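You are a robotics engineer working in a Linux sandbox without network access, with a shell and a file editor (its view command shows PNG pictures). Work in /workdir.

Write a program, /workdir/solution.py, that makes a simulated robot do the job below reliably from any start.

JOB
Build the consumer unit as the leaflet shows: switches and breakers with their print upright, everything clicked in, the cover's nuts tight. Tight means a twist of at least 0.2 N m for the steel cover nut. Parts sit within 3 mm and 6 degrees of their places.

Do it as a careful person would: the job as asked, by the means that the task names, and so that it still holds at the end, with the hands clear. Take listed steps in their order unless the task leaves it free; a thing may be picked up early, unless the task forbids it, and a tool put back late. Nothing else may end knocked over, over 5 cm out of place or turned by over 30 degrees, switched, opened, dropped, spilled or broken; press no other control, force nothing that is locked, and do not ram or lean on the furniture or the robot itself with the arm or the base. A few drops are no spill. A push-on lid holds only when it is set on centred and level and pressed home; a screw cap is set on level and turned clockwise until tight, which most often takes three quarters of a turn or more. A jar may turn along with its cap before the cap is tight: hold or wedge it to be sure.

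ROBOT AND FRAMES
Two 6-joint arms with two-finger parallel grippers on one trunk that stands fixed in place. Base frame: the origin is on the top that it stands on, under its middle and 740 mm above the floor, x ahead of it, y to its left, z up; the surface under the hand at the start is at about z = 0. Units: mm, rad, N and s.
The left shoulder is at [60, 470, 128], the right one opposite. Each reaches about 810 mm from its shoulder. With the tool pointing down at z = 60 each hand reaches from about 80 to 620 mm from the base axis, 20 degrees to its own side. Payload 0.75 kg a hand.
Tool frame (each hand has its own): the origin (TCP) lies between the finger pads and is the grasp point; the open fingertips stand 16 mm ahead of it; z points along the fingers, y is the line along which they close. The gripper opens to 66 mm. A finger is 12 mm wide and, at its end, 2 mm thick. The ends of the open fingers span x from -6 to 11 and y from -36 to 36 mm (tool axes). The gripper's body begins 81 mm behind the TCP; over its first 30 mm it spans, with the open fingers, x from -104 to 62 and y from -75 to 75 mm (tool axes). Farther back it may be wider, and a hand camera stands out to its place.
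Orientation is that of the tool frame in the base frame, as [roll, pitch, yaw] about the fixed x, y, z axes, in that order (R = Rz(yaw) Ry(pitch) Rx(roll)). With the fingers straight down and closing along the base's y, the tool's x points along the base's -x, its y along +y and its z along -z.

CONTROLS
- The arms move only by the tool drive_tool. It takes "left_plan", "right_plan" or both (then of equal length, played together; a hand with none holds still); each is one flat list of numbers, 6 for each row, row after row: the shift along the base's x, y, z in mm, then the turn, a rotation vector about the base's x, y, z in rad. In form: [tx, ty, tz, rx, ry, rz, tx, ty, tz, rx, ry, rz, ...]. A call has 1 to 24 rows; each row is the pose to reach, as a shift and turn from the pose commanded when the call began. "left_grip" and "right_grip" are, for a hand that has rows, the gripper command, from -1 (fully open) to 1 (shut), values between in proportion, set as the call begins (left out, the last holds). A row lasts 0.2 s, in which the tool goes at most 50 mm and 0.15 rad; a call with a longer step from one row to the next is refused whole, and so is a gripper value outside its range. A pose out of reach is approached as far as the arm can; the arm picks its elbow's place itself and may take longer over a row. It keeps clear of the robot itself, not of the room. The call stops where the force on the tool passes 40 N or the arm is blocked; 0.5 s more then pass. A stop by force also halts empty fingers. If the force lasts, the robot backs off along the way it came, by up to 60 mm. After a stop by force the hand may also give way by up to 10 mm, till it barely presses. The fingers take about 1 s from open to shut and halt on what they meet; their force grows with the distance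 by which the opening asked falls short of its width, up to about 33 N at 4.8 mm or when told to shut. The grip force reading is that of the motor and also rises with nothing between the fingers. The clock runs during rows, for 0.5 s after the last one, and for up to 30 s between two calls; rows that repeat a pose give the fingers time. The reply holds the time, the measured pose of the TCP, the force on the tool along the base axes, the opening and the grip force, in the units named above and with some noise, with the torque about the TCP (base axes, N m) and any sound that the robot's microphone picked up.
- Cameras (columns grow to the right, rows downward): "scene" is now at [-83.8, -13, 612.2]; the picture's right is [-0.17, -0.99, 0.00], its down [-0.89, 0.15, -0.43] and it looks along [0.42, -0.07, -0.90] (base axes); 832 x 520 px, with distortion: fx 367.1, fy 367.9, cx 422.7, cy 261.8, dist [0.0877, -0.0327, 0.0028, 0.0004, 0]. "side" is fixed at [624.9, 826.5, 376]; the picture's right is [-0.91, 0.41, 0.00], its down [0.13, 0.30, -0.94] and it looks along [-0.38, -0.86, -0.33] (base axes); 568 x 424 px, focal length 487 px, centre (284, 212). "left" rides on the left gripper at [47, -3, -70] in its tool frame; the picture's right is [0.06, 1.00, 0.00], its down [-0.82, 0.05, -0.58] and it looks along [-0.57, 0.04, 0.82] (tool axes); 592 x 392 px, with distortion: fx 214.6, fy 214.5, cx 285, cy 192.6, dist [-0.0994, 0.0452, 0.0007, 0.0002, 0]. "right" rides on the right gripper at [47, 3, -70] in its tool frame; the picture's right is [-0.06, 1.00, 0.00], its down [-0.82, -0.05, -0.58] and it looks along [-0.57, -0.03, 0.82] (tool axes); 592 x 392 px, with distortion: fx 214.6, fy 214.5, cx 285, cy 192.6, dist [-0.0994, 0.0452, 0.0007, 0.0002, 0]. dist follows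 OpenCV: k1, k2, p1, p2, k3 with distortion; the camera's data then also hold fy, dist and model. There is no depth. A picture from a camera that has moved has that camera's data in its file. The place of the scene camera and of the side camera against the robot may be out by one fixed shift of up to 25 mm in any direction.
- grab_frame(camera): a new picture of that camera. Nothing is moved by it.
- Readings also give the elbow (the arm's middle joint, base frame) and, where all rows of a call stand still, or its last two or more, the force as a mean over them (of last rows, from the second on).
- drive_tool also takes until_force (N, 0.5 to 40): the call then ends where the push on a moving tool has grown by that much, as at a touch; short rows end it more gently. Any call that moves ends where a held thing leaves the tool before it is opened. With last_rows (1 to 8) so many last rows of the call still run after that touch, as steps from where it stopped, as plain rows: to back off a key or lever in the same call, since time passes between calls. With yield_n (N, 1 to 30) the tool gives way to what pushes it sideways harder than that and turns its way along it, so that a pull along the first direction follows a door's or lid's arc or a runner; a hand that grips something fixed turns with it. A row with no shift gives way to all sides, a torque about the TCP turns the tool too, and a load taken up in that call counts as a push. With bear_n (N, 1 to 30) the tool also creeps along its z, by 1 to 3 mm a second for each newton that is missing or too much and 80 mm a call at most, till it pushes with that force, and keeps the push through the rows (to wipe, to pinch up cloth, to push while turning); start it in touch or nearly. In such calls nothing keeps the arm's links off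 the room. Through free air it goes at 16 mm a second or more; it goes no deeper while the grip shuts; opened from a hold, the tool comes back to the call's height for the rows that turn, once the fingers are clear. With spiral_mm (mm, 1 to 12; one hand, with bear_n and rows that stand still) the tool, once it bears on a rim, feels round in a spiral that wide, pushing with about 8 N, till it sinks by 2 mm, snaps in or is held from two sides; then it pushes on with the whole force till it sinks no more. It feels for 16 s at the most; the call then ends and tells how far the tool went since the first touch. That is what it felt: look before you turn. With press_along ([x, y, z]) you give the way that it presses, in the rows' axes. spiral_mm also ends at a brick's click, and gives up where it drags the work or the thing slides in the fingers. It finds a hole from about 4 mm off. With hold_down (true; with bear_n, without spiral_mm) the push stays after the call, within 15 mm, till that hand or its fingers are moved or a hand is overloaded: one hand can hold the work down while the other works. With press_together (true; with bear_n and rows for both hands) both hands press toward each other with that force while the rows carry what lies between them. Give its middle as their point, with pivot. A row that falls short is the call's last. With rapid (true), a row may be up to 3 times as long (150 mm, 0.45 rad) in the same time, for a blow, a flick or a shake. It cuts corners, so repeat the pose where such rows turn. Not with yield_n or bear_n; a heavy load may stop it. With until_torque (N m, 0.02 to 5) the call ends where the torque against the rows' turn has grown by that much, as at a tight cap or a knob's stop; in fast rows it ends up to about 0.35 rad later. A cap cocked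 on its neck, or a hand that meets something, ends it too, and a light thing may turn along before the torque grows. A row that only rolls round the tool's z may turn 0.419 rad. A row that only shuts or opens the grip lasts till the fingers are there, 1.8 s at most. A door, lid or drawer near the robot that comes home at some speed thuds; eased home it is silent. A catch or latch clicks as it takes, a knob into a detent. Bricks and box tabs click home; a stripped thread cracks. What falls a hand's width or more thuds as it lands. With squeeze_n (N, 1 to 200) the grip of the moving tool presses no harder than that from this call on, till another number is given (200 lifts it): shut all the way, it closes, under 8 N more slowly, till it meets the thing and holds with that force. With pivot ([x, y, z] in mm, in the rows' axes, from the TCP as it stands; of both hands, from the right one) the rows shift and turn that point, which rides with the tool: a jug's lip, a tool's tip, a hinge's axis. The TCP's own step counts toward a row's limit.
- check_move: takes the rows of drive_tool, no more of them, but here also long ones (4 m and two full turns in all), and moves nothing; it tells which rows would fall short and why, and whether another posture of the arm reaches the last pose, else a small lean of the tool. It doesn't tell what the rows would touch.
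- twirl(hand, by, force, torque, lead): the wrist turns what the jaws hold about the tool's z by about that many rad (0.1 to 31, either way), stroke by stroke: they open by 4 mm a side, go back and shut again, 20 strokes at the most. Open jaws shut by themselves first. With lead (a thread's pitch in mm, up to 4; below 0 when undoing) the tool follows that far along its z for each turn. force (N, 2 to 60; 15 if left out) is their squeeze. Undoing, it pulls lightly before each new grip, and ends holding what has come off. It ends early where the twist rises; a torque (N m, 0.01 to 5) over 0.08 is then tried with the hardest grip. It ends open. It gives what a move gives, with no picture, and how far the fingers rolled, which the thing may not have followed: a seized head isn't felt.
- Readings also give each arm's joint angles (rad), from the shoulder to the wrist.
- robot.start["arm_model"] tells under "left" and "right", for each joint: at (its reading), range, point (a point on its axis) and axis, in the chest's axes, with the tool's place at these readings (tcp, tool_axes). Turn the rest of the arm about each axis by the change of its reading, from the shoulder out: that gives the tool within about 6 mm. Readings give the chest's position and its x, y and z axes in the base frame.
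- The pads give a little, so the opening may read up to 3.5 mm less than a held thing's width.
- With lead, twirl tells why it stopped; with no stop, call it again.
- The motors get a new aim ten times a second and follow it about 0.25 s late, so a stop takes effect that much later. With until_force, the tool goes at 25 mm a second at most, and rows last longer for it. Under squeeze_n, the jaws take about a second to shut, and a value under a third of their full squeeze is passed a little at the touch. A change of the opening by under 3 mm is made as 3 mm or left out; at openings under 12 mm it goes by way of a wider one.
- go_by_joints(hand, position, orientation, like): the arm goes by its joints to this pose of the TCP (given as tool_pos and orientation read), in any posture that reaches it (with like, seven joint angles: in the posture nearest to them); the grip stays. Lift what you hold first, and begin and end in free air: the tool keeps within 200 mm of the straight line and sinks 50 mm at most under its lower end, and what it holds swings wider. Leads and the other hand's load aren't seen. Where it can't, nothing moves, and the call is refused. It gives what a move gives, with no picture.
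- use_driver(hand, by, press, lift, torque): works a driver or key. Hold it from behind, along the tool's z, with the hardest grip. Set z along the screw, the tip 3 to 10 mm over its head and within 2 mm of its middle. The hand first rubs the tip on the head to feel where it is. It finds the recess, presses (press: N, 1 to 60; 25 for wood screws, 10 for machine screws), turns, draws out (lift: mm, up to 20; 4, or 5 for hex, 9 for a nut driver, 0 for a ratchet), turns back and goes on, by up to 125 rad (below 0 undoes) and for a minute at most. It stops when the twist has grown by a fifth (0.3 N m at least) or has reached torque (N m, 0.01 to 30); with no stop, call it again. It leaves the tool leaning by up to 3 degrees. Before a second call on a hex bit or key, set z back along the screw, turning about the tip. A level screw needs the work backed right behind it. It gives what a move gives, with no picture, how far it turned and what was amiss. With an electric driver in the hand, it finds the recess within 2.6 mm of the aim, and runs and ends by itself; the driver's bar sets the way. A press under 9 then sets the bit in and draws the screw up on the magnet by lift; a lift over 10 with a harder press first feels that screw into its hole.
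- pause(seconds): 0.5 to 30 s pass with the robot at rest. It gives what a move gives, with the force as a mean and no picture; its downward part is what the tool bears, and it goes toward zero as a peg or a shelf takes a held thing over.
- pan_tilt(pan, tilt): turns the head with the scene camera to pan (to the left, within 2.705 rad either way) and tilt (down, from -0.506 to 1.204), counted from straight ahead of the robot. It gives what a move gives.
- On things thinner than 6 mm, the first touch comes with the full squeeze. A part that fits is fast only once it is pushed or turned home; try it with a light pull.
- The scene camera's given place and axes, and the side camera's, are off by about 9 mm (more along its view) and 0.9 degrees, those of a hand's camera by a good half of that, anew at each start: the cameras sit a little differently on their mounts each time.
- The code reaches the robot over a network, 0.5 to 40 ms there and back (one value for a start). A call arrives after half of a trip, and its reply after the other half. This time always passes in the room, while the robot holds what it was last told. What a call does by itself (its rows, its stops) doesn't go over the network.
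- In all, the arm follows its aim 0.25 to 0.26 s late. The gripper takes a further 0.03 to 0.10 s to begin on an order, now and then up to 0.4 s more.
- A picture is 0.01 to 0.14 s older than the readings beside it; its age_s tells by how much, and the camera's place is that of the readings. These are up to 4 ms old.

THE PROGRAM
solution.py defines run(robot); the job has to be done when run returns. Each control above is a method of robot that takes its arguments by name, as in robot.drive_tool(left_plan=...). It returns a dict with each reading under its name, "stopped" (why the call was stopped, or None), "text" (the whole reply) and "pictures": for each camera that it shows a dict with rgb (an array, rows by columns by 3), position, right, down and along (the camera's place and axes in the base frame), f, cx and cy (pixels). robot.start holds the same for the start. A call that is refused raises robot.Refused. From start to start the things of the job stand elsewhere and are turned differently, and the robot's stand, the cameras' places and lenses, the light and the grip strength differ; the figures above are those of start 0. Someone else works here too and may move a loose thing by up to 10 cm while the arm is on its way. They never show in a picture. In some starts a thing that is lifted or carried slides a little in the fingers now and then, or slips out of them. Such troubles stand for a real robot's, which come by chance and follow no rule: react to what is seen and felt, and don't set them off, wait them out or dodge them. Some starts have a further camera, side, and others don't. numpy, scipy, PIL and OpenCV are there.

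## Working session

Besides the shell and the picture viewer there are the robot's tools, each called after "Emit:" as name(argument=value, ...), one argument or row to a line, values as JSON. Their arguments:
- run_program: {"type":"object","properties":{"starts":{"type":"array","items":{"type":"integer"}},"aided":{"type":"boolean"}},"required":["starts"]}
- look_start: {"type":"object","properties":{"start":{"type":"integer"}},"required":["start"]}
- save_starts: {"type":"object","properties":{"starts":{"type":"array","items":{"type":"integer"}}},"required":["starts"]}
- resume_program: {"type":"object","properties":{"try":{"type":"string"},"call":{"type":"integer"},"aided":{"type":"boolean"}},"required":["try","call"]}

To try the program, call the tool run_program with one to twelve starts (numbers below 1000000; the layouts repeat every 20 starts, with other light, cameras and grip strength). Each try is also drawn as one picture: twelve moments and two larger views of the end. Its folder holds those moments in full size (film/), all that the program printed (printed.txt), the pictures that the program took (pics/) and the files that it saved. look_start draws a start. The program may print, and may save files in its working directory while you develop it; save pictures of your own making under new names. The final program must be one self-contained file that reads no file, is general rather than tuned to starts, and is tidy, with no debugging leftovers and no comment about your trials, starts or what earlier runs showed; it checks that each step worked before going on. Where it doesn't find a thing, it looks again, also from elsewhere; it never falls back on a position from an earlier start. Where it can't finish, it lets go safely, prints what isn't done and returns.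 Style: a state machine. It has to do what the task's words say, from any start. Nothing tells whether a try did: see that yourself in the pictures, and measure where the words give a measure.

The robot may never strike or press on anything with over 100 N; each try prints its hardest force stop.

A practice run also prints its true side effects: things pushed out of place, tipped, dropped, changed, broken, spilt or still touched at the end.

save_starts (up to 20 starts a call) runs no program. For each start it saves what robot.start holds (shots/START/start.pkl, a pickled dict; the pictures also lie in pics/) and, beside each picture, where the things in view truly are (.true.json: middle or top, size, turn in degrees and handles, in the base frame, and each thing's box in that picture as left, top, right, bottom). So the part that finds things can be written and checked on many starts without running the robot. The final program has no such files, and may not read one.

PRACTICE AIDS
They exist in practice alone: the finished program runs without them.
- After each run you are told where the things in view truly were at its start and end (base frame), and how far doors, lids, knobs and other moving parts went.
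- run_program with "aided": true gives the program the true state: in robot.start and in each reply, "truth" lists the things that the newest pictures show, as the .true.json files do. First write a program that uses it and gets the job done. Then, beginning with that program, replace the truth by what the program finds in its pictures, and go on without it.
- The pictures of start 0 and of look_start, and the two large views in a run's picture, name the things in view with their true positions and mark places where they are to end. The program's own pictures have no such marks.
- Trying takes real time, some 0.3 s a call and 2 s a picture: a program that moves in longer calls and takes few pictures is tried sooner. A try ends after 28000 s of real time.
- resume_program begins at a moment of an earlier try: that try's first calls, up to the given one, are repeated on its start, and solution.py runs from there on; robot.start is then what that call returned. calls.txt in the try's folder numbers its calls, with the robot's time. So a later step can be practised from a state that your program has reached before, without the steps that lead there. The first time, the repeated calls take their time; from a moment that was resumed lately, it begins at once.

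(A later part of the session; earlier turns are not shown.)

```bash
cd /workdir; cat src/c2_parts.py src/c3_kinds.py
```

```text
# ---------------------------------------------------------------- the parts, z up from their undersides

MAT_TOP = 9.0
FLOOR = 4.3
BAR_SEATS = {'orange': (15.7, -41.9, 62), 'green': (54.9, 55.9, 40), 'blue': (-54.9, 55.9, 40)}
HOLES = ((-108, -52), (108, -52))
STUDS = ((-122, 0), (122, 0))


def bench_solids():
    """The mat with its label, and the leaflet that leans on its stand."""
    c, s = math.cos(radians(60)), math.sin(radians(60))
    sheet = [(122 + a * c + b * s, 3 + a * s - b * c) for a in (0, 300) for b in (0, 3)]
    return [box((-428, 428), (-204, 324), (-0.2, 0), 'mat'), box((-428, 428), (-204, 324), (-MAT_TOP, -0.2), 'wood'),
            box((255, 408), (271, 306), (0, 0.2), 'white'), slab((-210, 210), sheet, 'white')]


def base_solids():
    solids = [box((-140, 140), (-80, 80), (0, FLOOR), 'white'),
              box((-107.4, 107.4), (-16.75, 16.75), (FLOOR, 23.5), 'white'),
              box((-107.4, 107.4), (-16.75, 16.75), (23.5, 23.9), 'rail')]
    stop = ((99.6, 23.9), (107, 23.9), (107, 40), (102.6, 40), (99.6, 36.8))
    wall = ((0, FLOOR), (4, FLOOR), (4, 11.6), (1.8, 11.6), (0, 9.2))
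    for s, stud, hole in zip(SIDES, STUDS, HOLES):
        solids += [box((-140, 140), (s * 80, s * 76.8), (0, 15.3), 'white'),
                   box((s * 140, s * 136.8), (-80, 80), (0, 15.3), 'white'),
                   (np.array([(s * x, y, z) for x, z in stop for y in (-15, 15)]), 'grey'),
                   lathe(*stud, [(7.1, FLOOR), (7.1, 63.5)], 'white'),
                   lathe(*stud, [(2.95, 63.5), (2.95, 83.3), (1.8, 85)], 'steel', 12),
                   lathe(*hole, [(10.6, FLOOR), (10.6, FLOOR + 0.3)], 'black', 16),
                   *ring(*hole, [(10.4, FLOOR), (14.3, FLOOR), (14.3, 10.4), (10.4, 10.4)], 'white')]
    for colour, (x, y, half) in BAR_SEATS.items():
        solids.append(box((x - half, x + half), (y - 4.9, y + 4.9), (FLOOR, FLOOR + 0.3), colour))
        for s in SIDES:
            solids.append((np.array([(x + s * (half + 0.5 + a), y + b * 10.6, z) for a, z in wall for b in SIDES]), 'white'))
            solids += [slab((x + s * (half + 0.5), x + s * (half - 10.2)), [(y + b * (6.6 + a), z) for a, z in wall],
                            'white') for b in SIDES]
    return solids


def module_solids(colour, poles):
    """A breaker or switch with its print toward +y; with no colour, the blanking module."""
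    half, body = 9 * poles - 0.35, 'white' if colour else 'grey'
    foot = ((18, 5.7), (41, 5.7), (18, 2.3), (19.8, 0), (41, 0))
    solids = [box((-half, half), (-41, 41), (5.7, 44), body),
              box((0.4 - half, half - 0.4), (-22.4, 22.4), (44, 66.2), body),
              *(slab((-half, half), [(s * y, z) for y, z in foot], body) for s in SIDES)]
    if colour:
        solids += [box((0.5 - half, half - 0.5), (-20.8, 4.2), (66.2, 66.4), colour),
                   box((3.3 - half, half - 3.3), (-14.6, -7.1), (66.2, 74.1), colour)]
        for s, x in itertools.product(SIDES, 18 * np.arange(poles) - 9 * (poles - 1)):
            solids += [lathe(x, s * 32.1, [(4.1, 44), (4.1, 44.3)], 'steel', 10),
                       box((x - 3.7, x + 3.7), (s * 41, s * 41.2), (21.8, 30.7), 'black')]
    return solids


def bar_solids(colour):
    return [box((-40, 40), (-6, 6), (0, 15), colour), box((-36.3, 36.3), (-4.2, 4.2), (15, 24), 'brass'),
            *(lathe(9.2 * (i - 3.5), 0, [(2.5, 24), (2.5, 25.3)], 'steel', 8) for i in range(8))]


def busbar_solids():
    return [box((-62, 62), (-6, 6), (0, 13), 'orange'),
            *(box((x - 2.7, x + 2.7), (-3.6, 3.6), (13, 14), 'copper') for x in range(-54, 55, 18))]


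def grommet_solids():
    return [lathe(0, 0, [(9.1, 0), (10.1, 1), (10.1, 6)], 'black'), lathe(0, 0, [(14, 6), (14, 17)], 'black', 24),
            lathe(0, 0, [(10.3, 17), (10.3, 17.9), (7.1, 21)], 'black')]


def nut_solids():
    return [lathe(0, 0, [(13.1, 0), (13.1, 11)], 'steel', 24), lathe(0, 0, [(3.4, -0.1), (3.4, 11.1)], 'black', 10)]


def cover_solids():
    handle = ((30, 3, 54), (27, 6, 54), (30, 3, 65), (27, 6, 65), (27, 3, 68), (27, 3, 51))
    solids = []
    for s, stud in zip(SIDES, STUDS):
        solids += [box((-140, 140), (s * 23.8, s * 80), (49, 51), 'white'),
                   box((s * 100.3, s * 140), (-23.8, 23.8), (49, 51), 'white'),
                   box((-140, 140), (s * 77, s * 80), (0, 49), 'white'),
                   box((s * 137, s * 140), (-77, 77), (0, 49), 'white'),
                   (np.array([(a * x, s * 52 + b * y, z) for a in SIDES for b in SIDES for x, y, z in handle]), 'grey'),
                   lathe(*stud, [(3.75, 51), (3.75, 51.1)], 'black', 12)]
    return solids


X, Y, Z = np.eye(3)
Grip = collections.namedtuple('Grip', 'tool width seating')


def grips(point, closing, outward, leans, width, seats=False, rise=0, sink=0, tip=TIP):
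    """Grips with the fingertips at a point, the hand leaning about the line that it closes along.

    A leaning hand holds the part farther out by up to rise, and reaches past the point by up to sink.
    """
    found = []
    for lean, flip in itertools.product(leans, SIDES):
        z, y = -rot(closing * radians(lean)) @ outward, flip * closing
        R = np.column_stack([np.cross(y, z), y, z])
        at = point + (outward * rise + z * sink) * abs(math.sin(radians(lean)))
        found.append(Grip(pose(R, at - R @ tip), width, (lean / 30) ** 2 if seats and abs(lean) <= 45 else np.inf))
    return found


def module_grips(poles):
    """Across the nose, which seats it; across its height and across its width, to move it."""
    found = grips((0, 0, 50.5), Y, Z, range(-90, 91, 15), 44.8, True, 7)
    for x, y in itertools.product(SIDES, SIDES):
        found += grips((0, 33 * y, 22), Z, x * X, (-30, 0, 30), 44)
    for lean in range(0, 360, 45):
        outward = rot_x(radians(lean)) @ Z
        found += grips(np.array([0, 0, 28]) + 11 * outward, X, outward, [0], 18 * poles - 0.7)
    return found


def bar_grips(height, hold):
    """Across the middle, which seats it; across one end, to hand it over."""
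    return grips((0, 0, hold), Y, Z, range(-45, 46, 15), 12, True, 1.5) \
        + grips((29, 0, 7), Y, Z, range(30, 181, 30), 12) + grips((-29, 0, 7), Y, Z, range(-180, -29, 30), 12) \
        + [grip for s in SIDES
           for grip in grips((28 * s, 0, height / 2), Z, X * s, (-90, -75, -60, -45, 45, 60, 75, 90), height)]


# How a part goes in: the heights over its seat at which it meets what guides it and at which it is surely
# inside that, how well it has to be lined up, how far along the rail it is aimed off, and whether it clicks.
Entry = collections.namedtuple('Entry', 'meets inside tolerance aside clicks', defaults=[0, True])


class Kind:
    """What the parts of one sort share: their shape, how they lie, and how they are held.

    ups and rare_ups are the directions that point up as they lie. Half turns about the axes in halves leave
    them the same, and about those in flips nearly so, which is best told by looking at their tops.
    """

    def __init__(self, name, shape, ups, rare_ups=(), halves=(), flips=(), round_=False, grips=(), entry=None):
        self.name, self.shape, self.round, self.entry = name, shape, round_, entry
        self.grips = [grip for grip in grips if self.clears(grip)]
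        self.halves = [np.eye(3)] + [rot(axis * pi) for axis in halves]
        self.same = np.array([self.turned(R) for half in self.halves
                              for R in turns(np.arange(24 if round_ else 1) * pi / 12, 2) @ half])
        self.flips = [self.turned(rot(axis * pi)) for axis in flips]
        self.blocks = blocks_of(shape.solids)
        self.beads = thinned(shape.edge[shape.sharp], 2 + shape.radius / 12)
        stances = []
        for i, up in enumerate([*ups, *rare_ups]):
            rest = rot_between(up, UP) if up[2] >= 0 else rot_x(pi)
            period = next(n for n in (1, 15, 30) if self.turn_between(rot_z(n * pi / 15) @ rest, rest) < 0.01)
            stances += [(rot_z(n * pi / 15) @ rest, i >= len(ups)) for n in range(period)]
        self.stances, self.rare = map(np.array, zip(*stances))
        self.heights = self.stances[:, 2] @ shape.middle - (self.stances[:, 2] @ shape.hull.T).min(1)

    def clears(self, grip):
        """Whether the fingers, a little open, are clear of the part."""
        beads = hand_beads(round(grip.width + 4))
        return (self.shape.distance(apply(grip.tool, beads[:, :3])) - beads[:, 3]).min() > 0

    def turned(self, R):
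        return pose(R, self.shape.middle - R @ self.shape.middle)

    def turn_between(self, A, B):
        """The least turn that makes two orientations look the same."""
        if self.round:
            return min(math.acos(np.clip(A[:, 2] @ B @ half[:, 2], -1, 1)) for half in self.halves)
        return min(math.acos(np.clip((np.sum(A * (B @ half)) - 1) / 2, -1, 1)) for half in self.halves)

    def resting(self, R, middle, ground):
        """The pose with this orientation that has its middle over a point and touches the ground."""
        return pose(R, (*(middle[:2] - (R @ self.shape.middle)[:2]), ground - (self.shape.hull @ R[2]).min()))


def unit_of(solids):
    """The base with whatever has been built into it."""
    return Kind('base', Shape(solids, lines=[((x, -16, 23.9), (x, 16, 23.9)) for x in range(-81, 82, 18)]), [Z])


def module(name, colour, poles):
    lying = [X, -X]
    return Kind(name, Shape(module_solids(colour, poles), 1.0), [Z] + lying * (poles - 1), lying * (2 - poles) + [Y, -Y],
                flips=[Z], grips=module_grips(poles), entry=Entry(5, 4, sizes((1.2, 1.2, 2), 1.3), -0.5))


def terminal_bar(name, colour):
    return Kind(name, Shape(bar_solids(colour), 0.8), [Z, Y], [-Z], [Z], grips=bar_grips(25, 9),
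                entry=Entry(7.3, 6, sizes((0.9, 0.9, 2), (2.5, 1.3, 1.1))))


BENCH, BASE = Kind('bench', Shape(bench_solids(), 3.0), [Z]), unit_of(base_solids())
COVER = Kind('cover', Shape(cover_solids(), 1.5), [Z], halves=[Z], grips=grips((0, -52, 56), Y, Z, range(-45, 46, 15), 12, True, 4),
             entry=Entry(23, 10, sizes((0.7, 0.7, 2), (1, 0.7, 0.35)), clicks=False))
GROMMET = Kind('grommet', Shape(grommet_solids(), 0.6), [Z, X], [-Z, unit(X + Z)], flips=[X], round_=True,
               grips=grips((0, 0, 11), Y, Z, range(0, 181, 10), 28, True, 1.5, 2.5),
               entry=Entry(6, 4.5, sizes((0.8, 0.8, 2), (2, 2, 180))))
NUT = Kind('nut', Shape(nut_solids(), 0.6), [Z], [X], [X], round_=True,
           grips=grips((0, 0, 5.5), Y, Z, [0], 26.2, True, tip=TIP * Z)
           + grips((0, 0, 5.5), Y, Z, range(15, 91, 15), 26.2, False, 1.5, 2),
           entry=Entry(18.7, 14, sizes((0.7, 0.7, 2), (1.5, 1.5, 180)), clicks=False))
BUSBAR = Kind('busbar', Shape(busbar_solids(), 0.8), [Z], [Y, -Z], [Z], [X], grips=bar_grips(14, 6),
              entry=Entry(7.3, 6, sizes((0.8, 0.8, 2), (2.5, 1, 0.7)), clicks=False))
EARTH_BAR, NEUTRAL_BAR = terminal_bar('earth bar', 'green'), terminal_bar('neutral bar', 'blue')
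MAIN_SWITCH, TRIP_SWITCH = module('main switch', 'red', 2), module('trip switch', 'black', 2)
YELLOW, BLUE, GREEN = (module(f'{colour} breaker', colour, 1) for colour in ('yellow', 'blue', 'green'))
BLANK = Kind('blanking module', Shape(module_solids(None, 1), 1.0), [Z, X], [Y, -Z], [Z], grips=module_grips(1),
             entry=Entry(21, 4, sizes((0.9, 1.2, 2), 1.1), 1.0))
BARS = (BUSBAR, EARTH_BAR, NEUTRAL_BAR)
MODULES = (MAIN_SWITCH, TRIP_SWITCH, YELLOW, BLUE, GREEN, BLANK)
# Kinds that are searched for together, and those that differ by the colour of their levers alone.
FAMILIES = ((COVER,), MODULES, (BUSBAR,), (EARTH_BAR,), (NEUTRAL_BAR,), (GROMMET, NUT))
TWINS = {kind: twins for twins in (MODULES[:2], MODULES[2:5]) for kind in twins}

# The leaflet's steps: a kind of part, and its seat in the base.
STEPS = [(kind, pose(None, seat)) for kind, seat in (
    *((GROMMET, (*hole, FLOOR + 0.1)) for hole in HOLES),
    *((kind, (*seat[:2], FLOOR)) for kind, seat in zip(BARS, BAR_SEATS.values())),
    *((kind, (x, 0, 19)) for kind, x in ((MAIN_SWITCH, -81), (TRIP_SWITCH, -45), (YELLOW, -18), (YELLOW, 0), (BLUE, 18),
                                         (BLUE, 36), (GREEN, 54), (GREEN, 72), (BLANK, 90))),
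    (COVER, (0, 0, 15.3)),
    *((NUT, (*stud, 66.3)) for stud in STUDS))]
```

```bash
cd /workdir; cat src/f_view.py
```

```text
# ---------------------------------------------------------------- looking

TABLE = np.array([(85, -540), (670, 540)])
NUDGE = spread((5, 5, 0), (0, 0, 3))


def on_table(points):
    """Whether points lie over the table, and off the feet of the arms and of the camera's post."""
    flat = points[..., :2]
    feet = np.min([norm(flat - foot[:2], axis=-1) for foot in (*SHOULDERS.values(), np.zeros(2))], 0)
    return ((flat > TABLE[0]) & (flat < TABLE[1])).all(-1) & (feet > 125)


class Camera(Frame):
    def __init__(self, belief, name, local, doubt, parent=None):
        super().__init__(belief, local, doubt, parent)
        self.name, self.gains = name, np.ones(3)

    def balance(self, colours):
        """Sets the gains so that the bright, nearly grey ones among these colours come out grey."""
        for width in (0.22, 0.1):
            red, blue, bright = tints(colours)
            grey = colours[(np.hypot(red, blue) < width) & (bright > 110) & (bright < 235)]
            if len(grey) > 20:
                change = np.median(grey[:, 1:2] / grey, axis=0)
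                self.gains, colours = self.gains * change, colours * change


class Scene:
    """The things that are known, the ground under them, and the steps that are left."""

    def __init__(self):
        self.belief, self.steps = Belief(), list(STEPS)
        self.bench, self.base, self.parts = None, None, []

    @property
    def things(self):
        return [self.base] * bool(self.base) + self.parts

    def missing(self, kind):
        """How many more parts of a kind the steps call for than are known and not in doubt."""
        return sum(step[0] is kind for step in self.steps) - sum(part.kind is kind and part.misses < 2 for part in self.parts)

    def build_in(self, part):
        """Ticks a step off, and makes its part one with the base."""
        kind, seat = self.steps.pop(0)
        self.parts.remove(part)
        self.base.kind = unit_of(self.base.kind.shape.solids + [(apply(seat, c), paint) for c, paint in kind.shape.solids])

    def ground(self, points, margin=0):
        points = np.asarray(points, float)[..., :2]
        if not self.bench:
            return np.zeros(points.shape[:-1])
        local = (points - self.bench.pose[:2, 3]) @ self.bench.pose[:2, :2]
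        return MAT_TOP * ((local > BENCH.shape.low[:2] - margin) & (local < BENCH.shape.high[:2] + margin)).all(-1)

    def over_base(self, kind, T):
        """Whether a part at a pose reaches in over the base's rim."""
        if not kind.entry:
            return False
        local = apply(inverse(self.base.pose) @ T, kind.beads)
        return (np.abs(local[:, :2]) < BASE.shape.high[:2] - 6).all(1).any()

    def laid(self, kind, R, middle, shift, turn):
        """Where a thing comes to rest over a point, and the doubt about that, which is more on the mat's edge."""
        T = kind.resting(R, middle, 0)
        hull = apply(T, kind.shape.hull)
        feet = hull[hull[:, 2] < MAT_TOP - 1]
        under = self.ground(feet + 4 * unit(feet - feet.mean(0)))
        if np.ptp(under) == 0:
            tilt = min(0.4, 17 / kind.shape.radius)
            return shifted(T, UP * under[0]), spread((shift, shift, 0.35), (tilt, tilt, turn))
        tilt = min(12, 450 / np.ptp(feet[:, :2], axis=0).min())
        return shifted(T, UP * (under.mean() + self.ground(middle)) / 2), spread((shift, shift, 4), (tilt, tilt, turn))

    def blindness(self, part, eye):
        """How poor the view of a part is from a place: hidden, untelling, or the same as an earlier one."""
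        points = apply(part.pose, part.kind.shape.face[:20]) - eye
        others = [(thing.kind.shape, shifted(thing.pose, -eye)) for thing in self.things if thing is not part]
        hidden = (cast(others, unit(points))[0] < norm(points, axis=1)).mean()
        return 4 * hidden + 8 * part.untold(eye) + 2 * sum(norm(eye - vantage) < 70 for vantage in part.vantages)

    def settle(self, part):
        """Corrects the belief by the fact that a loose part touches the ground and doesn't sink into it."""
        if not part.kind.entry or part.parent or self.over_base(part.kind, part.pose):
            return
        for _ in range(3):
            points = apply(part.pose, part.kind.beads)
            least, most = (points[:, 2] - self.ground(points, margin) for margin in (2.5, -2.5))
            gaps = least if least.min() > 0 else most
            if least.min() > 1.5 or most.min() < -1:
                self.belief.update(part.slopes(points[gaps.argmin()])[2:3], np.eye(1), -gaps.min(keepdims=True))


class Sighting:
    """A kind of part, fitted to a picture from a guess at its pose, and how well it suits the picture."""

    def __init__(self, view, kind, guess, doubt, others, or_twin=False, tries=1):
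        eye, picture, fits = view.camera.pose, view.picture, []
        into = lever(np.zeros(3), eye[:3, :3].T)
        for seed in range(tries):
            fits.append(Fit(picture, kind.shape, inverse(eye) @ guess, into @ doubt @ into.T + spread(0.2, 0.1), others, seed))
            if fits[-1].match > 0.88 or not fits[-1].searched:
                break
        fit = max(fits, key=lambda fit: fit.match)
        if or_twin and kind in TWINS:
            kind = max(TWINS[kind], key=lambda twin: Surface(picture, twin.shape, fit.pose, others, 66.1).evidence)
        self.kind, self.fit, self.pose = kind, fit, eye @ fit.pose
        self.surface = Surface(picture, kind.shape, fit.pose, others)
        self.good = fit.match > (0.78 if kind is NUT else 0.7) and self.surface.match > 0.6 and fit.support > 10
        self.merit = self.surface.evidence + 8 * (fit.hits - 0.6) @ (fit.outline.length * fit.outline.weight)
        if kind.round:
            self.merit *= fit.match / mottling(picture, kind.shape, fit.pose)


class Guesses:
    """A kind's stances over spots on the ground, scored by how much of the free picture they explain."""

    def __init__(self, view, kind, spots, pitch, free, rare):
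        shape, picture = kind.shape, view.picture
        self.picture, self.kind, self.into = picture, kind, inverse(view.camera.pose)
        turned = (self.into[:3, :3] @ kind.stances).transpose(1, 0, 2)
        paint, edges = shape.face_paint[:80], np.flatnonzero(shape.sharp & ~shape.drawn)
        self.area = np.float32(shape.face_area * np.bincount(shape.face_paint)[paint] / np.bincount(paint)[paint])
        materials, layer = np.unique(paint, return_inverse=True)
        self.worth = np.array([picture.evidence(material) for material in materials])
        self.layer = np.int32(layer * len(free))
        self.face, self.normal = (np.float32(turned @ v[:80].T) for v in (shape.face - shape.middle, shape.face_normal))
        edges = edges[np.argsort(shape.edge_lot[edges])[:110]]
        self.edge, self.run, self.left, self.right = (np.float32(turned @ v[edges].T) for v in (
            shape.edge - shape.middle, unit(shape.run), shape.left, shape.right))

        spots = np.column_stack([spots, view.scene.ground(spots)])
        around = spots + np.vstack([np.eye(3)[:2], -np.eye(3)[:2], [0, 0, 0]])[:, None] * shape.radius / 3
        around = apply(self.into, around + UP * kind.heights.mean())
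        at = picture.index(*picture.pixel(*around.T))
        likely = ((self.worth[np.bincount(layer).argmax(), at] > 0.3) & free[at]).any(1)
        distance = np.median(norm(around[:, likely], axis=2)) if likely.any() else 1000
        self.edges = picture.edges(int(np.clip(0.8 * pitch * picture.f / distance, 2, 12)))
        stances = np.flatnonzero(rare | ~kind.rare)
        self.stance = np.tile(stances, likely.sum())
        self.middle = np.repeat(spots[likely], len(stances), 0) + kind.heights[self.stance, None] * UP
        self.score = np.zeros(len(self.stance))
        for count, least in ((16, 0.1), (48, 0.3)):
            self.keep(self.by_colour(np.arange(len(self.score)), free, count)[1] > least)
        self.rescore(np.arange(len(self.score)), free)

    def keep(self, which):
        self.stance, self.middle, self.score = self.stance[which], self.middle[which], self.score[which]

    def batches(self, rows):
        """The guesses, some at a time: their stances, their middles and the directions from these to the camera."""
        for i in range(0, len(rows), 500):
            middle = np.float32(apply(self.into, self.middle[rows[i:i + 500]]))
            yield slice(i, i + 500), self.stance[rows[i:i + 500]], middle.T[..., None], -unit(middle).T[..., None]

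    def by_colour(self, rows, free, count=80):
        """The evidence of the faces, and that for each square mm of them."""
        score, whole = np.zeros((2, len(rows)))
        for part, stance, middle, sight in self.batches(rows):
            area = np.maximum((self.normal[:, stance, :count] * sight).sum(0), 0) * self.area[:count]
            at = self.picture.index(*self.picture.pixel(*(middle + self.face[:, stance, :count])))
            score[part] = (area * free.take(at) * self.worth.take(self.layer[:count] + at)).sum(1)
            whole[part] = area.sum(1)
        return score, score / (whole + 1)

    def by_edges(self, rows, free):
        """The share of the edges that show."""
        share = np.zeros(len(rows))
        for part, stance, middle, sight in self.batches(rows):
            left, right = ((normal[:, stance] * sight).sum(0) > 0 for normal in (self.left, self.right))
            points, run = middle + self.edge[:, stance], self.run[:, stance]
            u, v = run[:2] - points[:2] * (run[2] / np.maximum(points[2], 1))
            at, length = self.picture.index(*self.picture.pixel(*points)), np.sqrt(u * u + v * v + 1e-6)
            weight = ((left != right) + np.float32(0.3) * (left & right)) * length
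            hits = (self.edges[0].take(at) * (v * v - u * u) - self.edges[1].take(at) * 2 * u * v) / length ** 2
            share[part] = (np.where(free.take(at), np.maximum(hits, 0), 0.25) * weight).sum(1) / (weight.sum(1) + 1e-6)
        return share

    def rescore(self, rows, free):
        colour, density = self.by_colour(rows, free)
        self.score[rows] = 0
        rows, colour = rows[density > 0.3], colour[density > 0.3]
        self.score[rows] = colour * np.maximum(self.by_edges(rows, free) - 0.15, 0) ** 1.5
        self.keep(self.score > 0)

    def take(self, place, reach):
        """Takes the guesses near a place out, and yields the best of those that differ."""
        near = norm(self.middle[:, :2] - place[:2], axis=1) < reach
        rows, chosen = np.flatnonzero(near), []
        for row in rows[np.argsort(-self.score[rows])][:150]:
            R, middle = self.kind.stances[self.stance[row]], self.middle[row]
            if all(norm(middle - at) > 0.7 * reach or self.kind.turn_between(R, other) > 0.45 for other, at in chosen):
                chosen.append((R, middle))
                yield self.score[row] * 0.93 ** len(chosen), self.kind, R, middle
        self.keep(~near)


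class View:
    """One picture, and what it tells about the scene. robot lists the shapes of the arms with their poses."""

    def __init__(self, scene, camera, shot, robot):
        self.scene, self.camera, self.shot = scene, camera, shot
        self.picture = Picture(shot, camera.gains)
        self.robot = [(shape, inverse(camera.pose) @ T) for shape, T in robot]

    def placed(self, without=None):
        into = inverse(self.camera.pose)
        return self.robot + [(thing.kind.shape, into @ thing.pose) for thing in self.scene.things if thing is not without]

    def slopes(self, frame, point):
        return (frame.slopes(point) if frame else 0) - self.camera.slopes(point)

    def doubt(self, frame, point):
        slopes = self.slopes(frame, point)
        return slopes @ self.scene.belief.covariance @ slopes.T

    def sight(self, thing, slack=np.zeros((6, 6)), or_twin=False):
        into = lever(np.zeros(3), thing.parent.pose[:3, :3]) if thing.parent else np.eye(6)
        doubt = self.doubt(thing, thing.pose[:3, 3]) + into @ slack @ into.T
        return Sighting(self, thing.kind, thing.pose, doubt, self.placed(thing), or_twin, 3)

    def take(self, thing, fit):
        """Lets a fit of a thing correct the belief."""
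        eye, distance = self.camera.pose, norm(fit.pose[:3, 3])
        floor = spread(0.1 + 0.0006 * distance, 0.1 + 5 / fit.shape.radius)
        floor[:3, :3] += np.outer(fit.pose[:3, 3], fit.pose[:3, 3]) * (0.002 + 0.1 / fit.shape.radius) ** 2
        softer = np.linalg.inv(np.eye(6) + fit.information @ floor)
        pull = fit.pull + fit.information @ difference(fit.pose, inverse(eye) @ thing.pose)
        slopes = lever(np.zeros(3), eye[:3, :3].T) @ self.slopes(thing, thing.pose[:3, 3])
        self.scene.belief.update(slopes, softer @ fit.information, softer @ pull)

    def track(self, thing, slack=None):
        """Corrects the belief by a thing where it is expected, or shifted within a slack; tells whether it showed."""
        sighting = self.sight(thing)
        if slack is not None and not (sighting.good and sighting.fit.match > 0.85):
            wider = self.sight(thing, slack)
            if wider.good and (not sighting.good or wider.fit.match > sighting.fit.match + 0.04):
                sighting = wider
                thing.loosen(slack)
        if sighting.good:
            self.take(thing, sighting.fit)
            self.scene.settle(thing)
        return sighting.good

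    def best_way_round(self, sighting, thing):
        """A sighting of a thing, or a better one with the thing turned end for end."""
        rivals = [Sighting(self, sighting.kind, sighting.pose @ flip, spread(2.5, 3), self.placed(thing), True, 2)
                  for flip in sighting.kind.flips]
        return max([sighting, *rivals], key=lambda rival: (rival.good, rival.merit))

    def on_ground(self, pixels):
        """Where the rays through pixels meet the table; far off for those that don't."""
        rays, eye = self.picture.rays(pixels) @ self.camera.pose[:3, :3].T, self.camera.pose[:3, 3]
        return eye[:2] + rays[..., :2] * eye[2] / np.maximum(-rays[..., 2:], 1e-3)

    def over_table(self):
        """Every third pixel of those that show the table or what lies on it."""
        pixels = np.mgrid[:self.picture.width:3, :self.picture.height:3].reshape(2, -1).T
        return pixels[on_table(self.on_ground(pixels)) & self.picture.usable(pixels)]

    def find_bench(self):
        picture, pixels = self.picture, self.over_table()
        blue = picture.suits([MATERIAL['mat']])[MATERIAL['mat']].reshape(picture.valid.shape) > 0.5
        pixels = pixels[cv2.erode(blue.astype(np.uint8), np.ones((5, 5))).take(picture.index(*pixels.T)) > 0]
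        if len(pixels) < 200:
            return None
        middle, size, angle = cv2.minAreaRect(np.float32(self.on_ground(pixels)))
        R = rot_z((radians(angle) + pi / 2 * (size[0] < size[1])) % pi - pi)
        guess = pose(R, np.array([*middle, MAT_TOP]) - R[:, 1] * BENCH.shape.middle[1])
        sighting = Sighting(self, BENCH, guess, spread((15, 15, 1), (0.1, 0.1, 2)) + self.doubt(None, guess[:3, 3]), [])
        return sighting if sighting.fit.match > 0.55 else None

    def free(self, without):
        """The pixels that neither the robot nor a known thing covers."""
        placed = self.placed(without) + [(BENCH.shape, inverse(self.camera.pose) @ self.scene.bench.pose)]
        solids = [apply(T, corners) for shape, T in placed for corners, material in shape.solids
                  if material not in ('mat', 'wood')]
        return (self.picture.valid & ~self.picture.covered(solids, 1)).ravel()

    def find(self, kinds, centre, radius, without=None, rare=False, patience=4):
        """Yields the best sighting at each place near a point where something unexplained looks like these kinds."""
        scene, size = self.scene, kinds[0].shape.radius
        pitch, reach = max(4.0, size / 11), 8 + 0.3 * size
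        spots = np.mgrid[-radius:radius:pitch, -radius:radius:pitch].reshape(2, -1).T
        spots = spots[(norm(spots, axis=1) <= radius) & on_table(spots + centre[:2])] + centre[:2]
        free = self.free(without)
        lists = [Guesses(self, kind, spots, pitch, free, rare) for kind in kinds]
        while patience and any(len(guesses.score) for guesses in lists):
            first = max(lists, key=lambda guesses: guesses.score.max(initial=0))
            place = first.middle[first.score.argmax()]
            tries = sorted((guess for guesses in lists for guess in guesses.take(place, reach)), key=lambda t: -t[0])
            sightings, others = [], self.placed(without)
            for score, kind, R, middle in tries[:8]:
                if score > 0.3 * tries[0][0]:
                    guess, doubt = scene.laid(kind, R, middle, pitch, 8)
                    doubt += self.doubt(scene.bench, guess[:3, 3])
                    sightings.append(Sighting(self, kind, guess, doubt, others, or_twin=True))
            best = max(sightings, key=lambda sighting: sighting.merit)
            if not best.good:
                patience -= 1
                continue
            yield best
            free = self.free(without)
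            for guesses in lists:
                guesses.rescore(np.flatnonzero(norm(guesses.middle - place, axis=1) < 170), free)

    def adopt(self, sighting, thing=None):
        """Makes a sighting a new loose thing, or the new state of a known one, and returns that."""
        scene, kind = self.scene, sighting.kind
        up = sighting.pose[:3, :3] @ max(kind.stances[:, 2], key=lambda up: up @ sighting.pose[2, :3])
        local, doubt = scene.laid(kind, rot_between(up, UP) @ sighting.pose[:3, :3],
                                  apply(sighting.pose, kind.shape.middle), 50, 20)
        askew = max(0.0, math.acos(min(up[2], 1)) - radians(3))
        doubt += spread((0, 0, askew * kind.shape.radius), math.degrees(askew))
        if scene.over_base(kind, sighting.pose):
            local, doubt = sighting.pose, spread(10, 10)
        thing = thing or Thing(scene.belief, kind, local, doubt)
        thing.kind = kind
        thing.put(local, doubt)
        self.take(thing, sighting.fit)
        scene.settle(thing)
        return thing

    def find_again(self, thing, radius):
        """Looks afresh at what lies near a thing's place, and tells whether it is there."""
        kinds = (GROMMET, NUT) if thing.kind.round else (thing.kind,)
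        sightings = [self.sight(thing, or_twin=True),
                     *itertools.islice(self.find(kinds, thing.middle, radius, thing, True, 2), 1)]
        best = self.best_way_round(max(sightings, key=lambda sighting: (sighting.good, sighting.merit)), thing)
        return best.good and bool(self.adopt(best, thing))

    def surface(self, thing):
        return Surface(self.picture, thing.kind.shape, inverse(self.camera.pose) @ thing.pose, self.placed(thing))

    def follow_up(self, thing):
        """Tracks a loose thing whose place is in plain view; looks round for it if it has gone, and at last forgets it."""
        if self.surface(thing).share > 0.5:
            thing.misses = 0 if self.track(thing, NUDGE) or self.find_again(thing, 130) else thing.misses + 1
            if thing.misses > 2 and thing in self.scene.parts:
                self.scene.parts.remove(thing)

    def take_stock(self, centre, radius, rare):
        """Adopts the missing parts that show near a point."""
        for family in FAMILIES:
            found = self.find(family, centre, radius, rare=rare)
            while max(map(self.scene.missing, family)) > 0 and (sighting := next(found, None)):
                self.scene.parts.append(self.adopt(sighting))
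```

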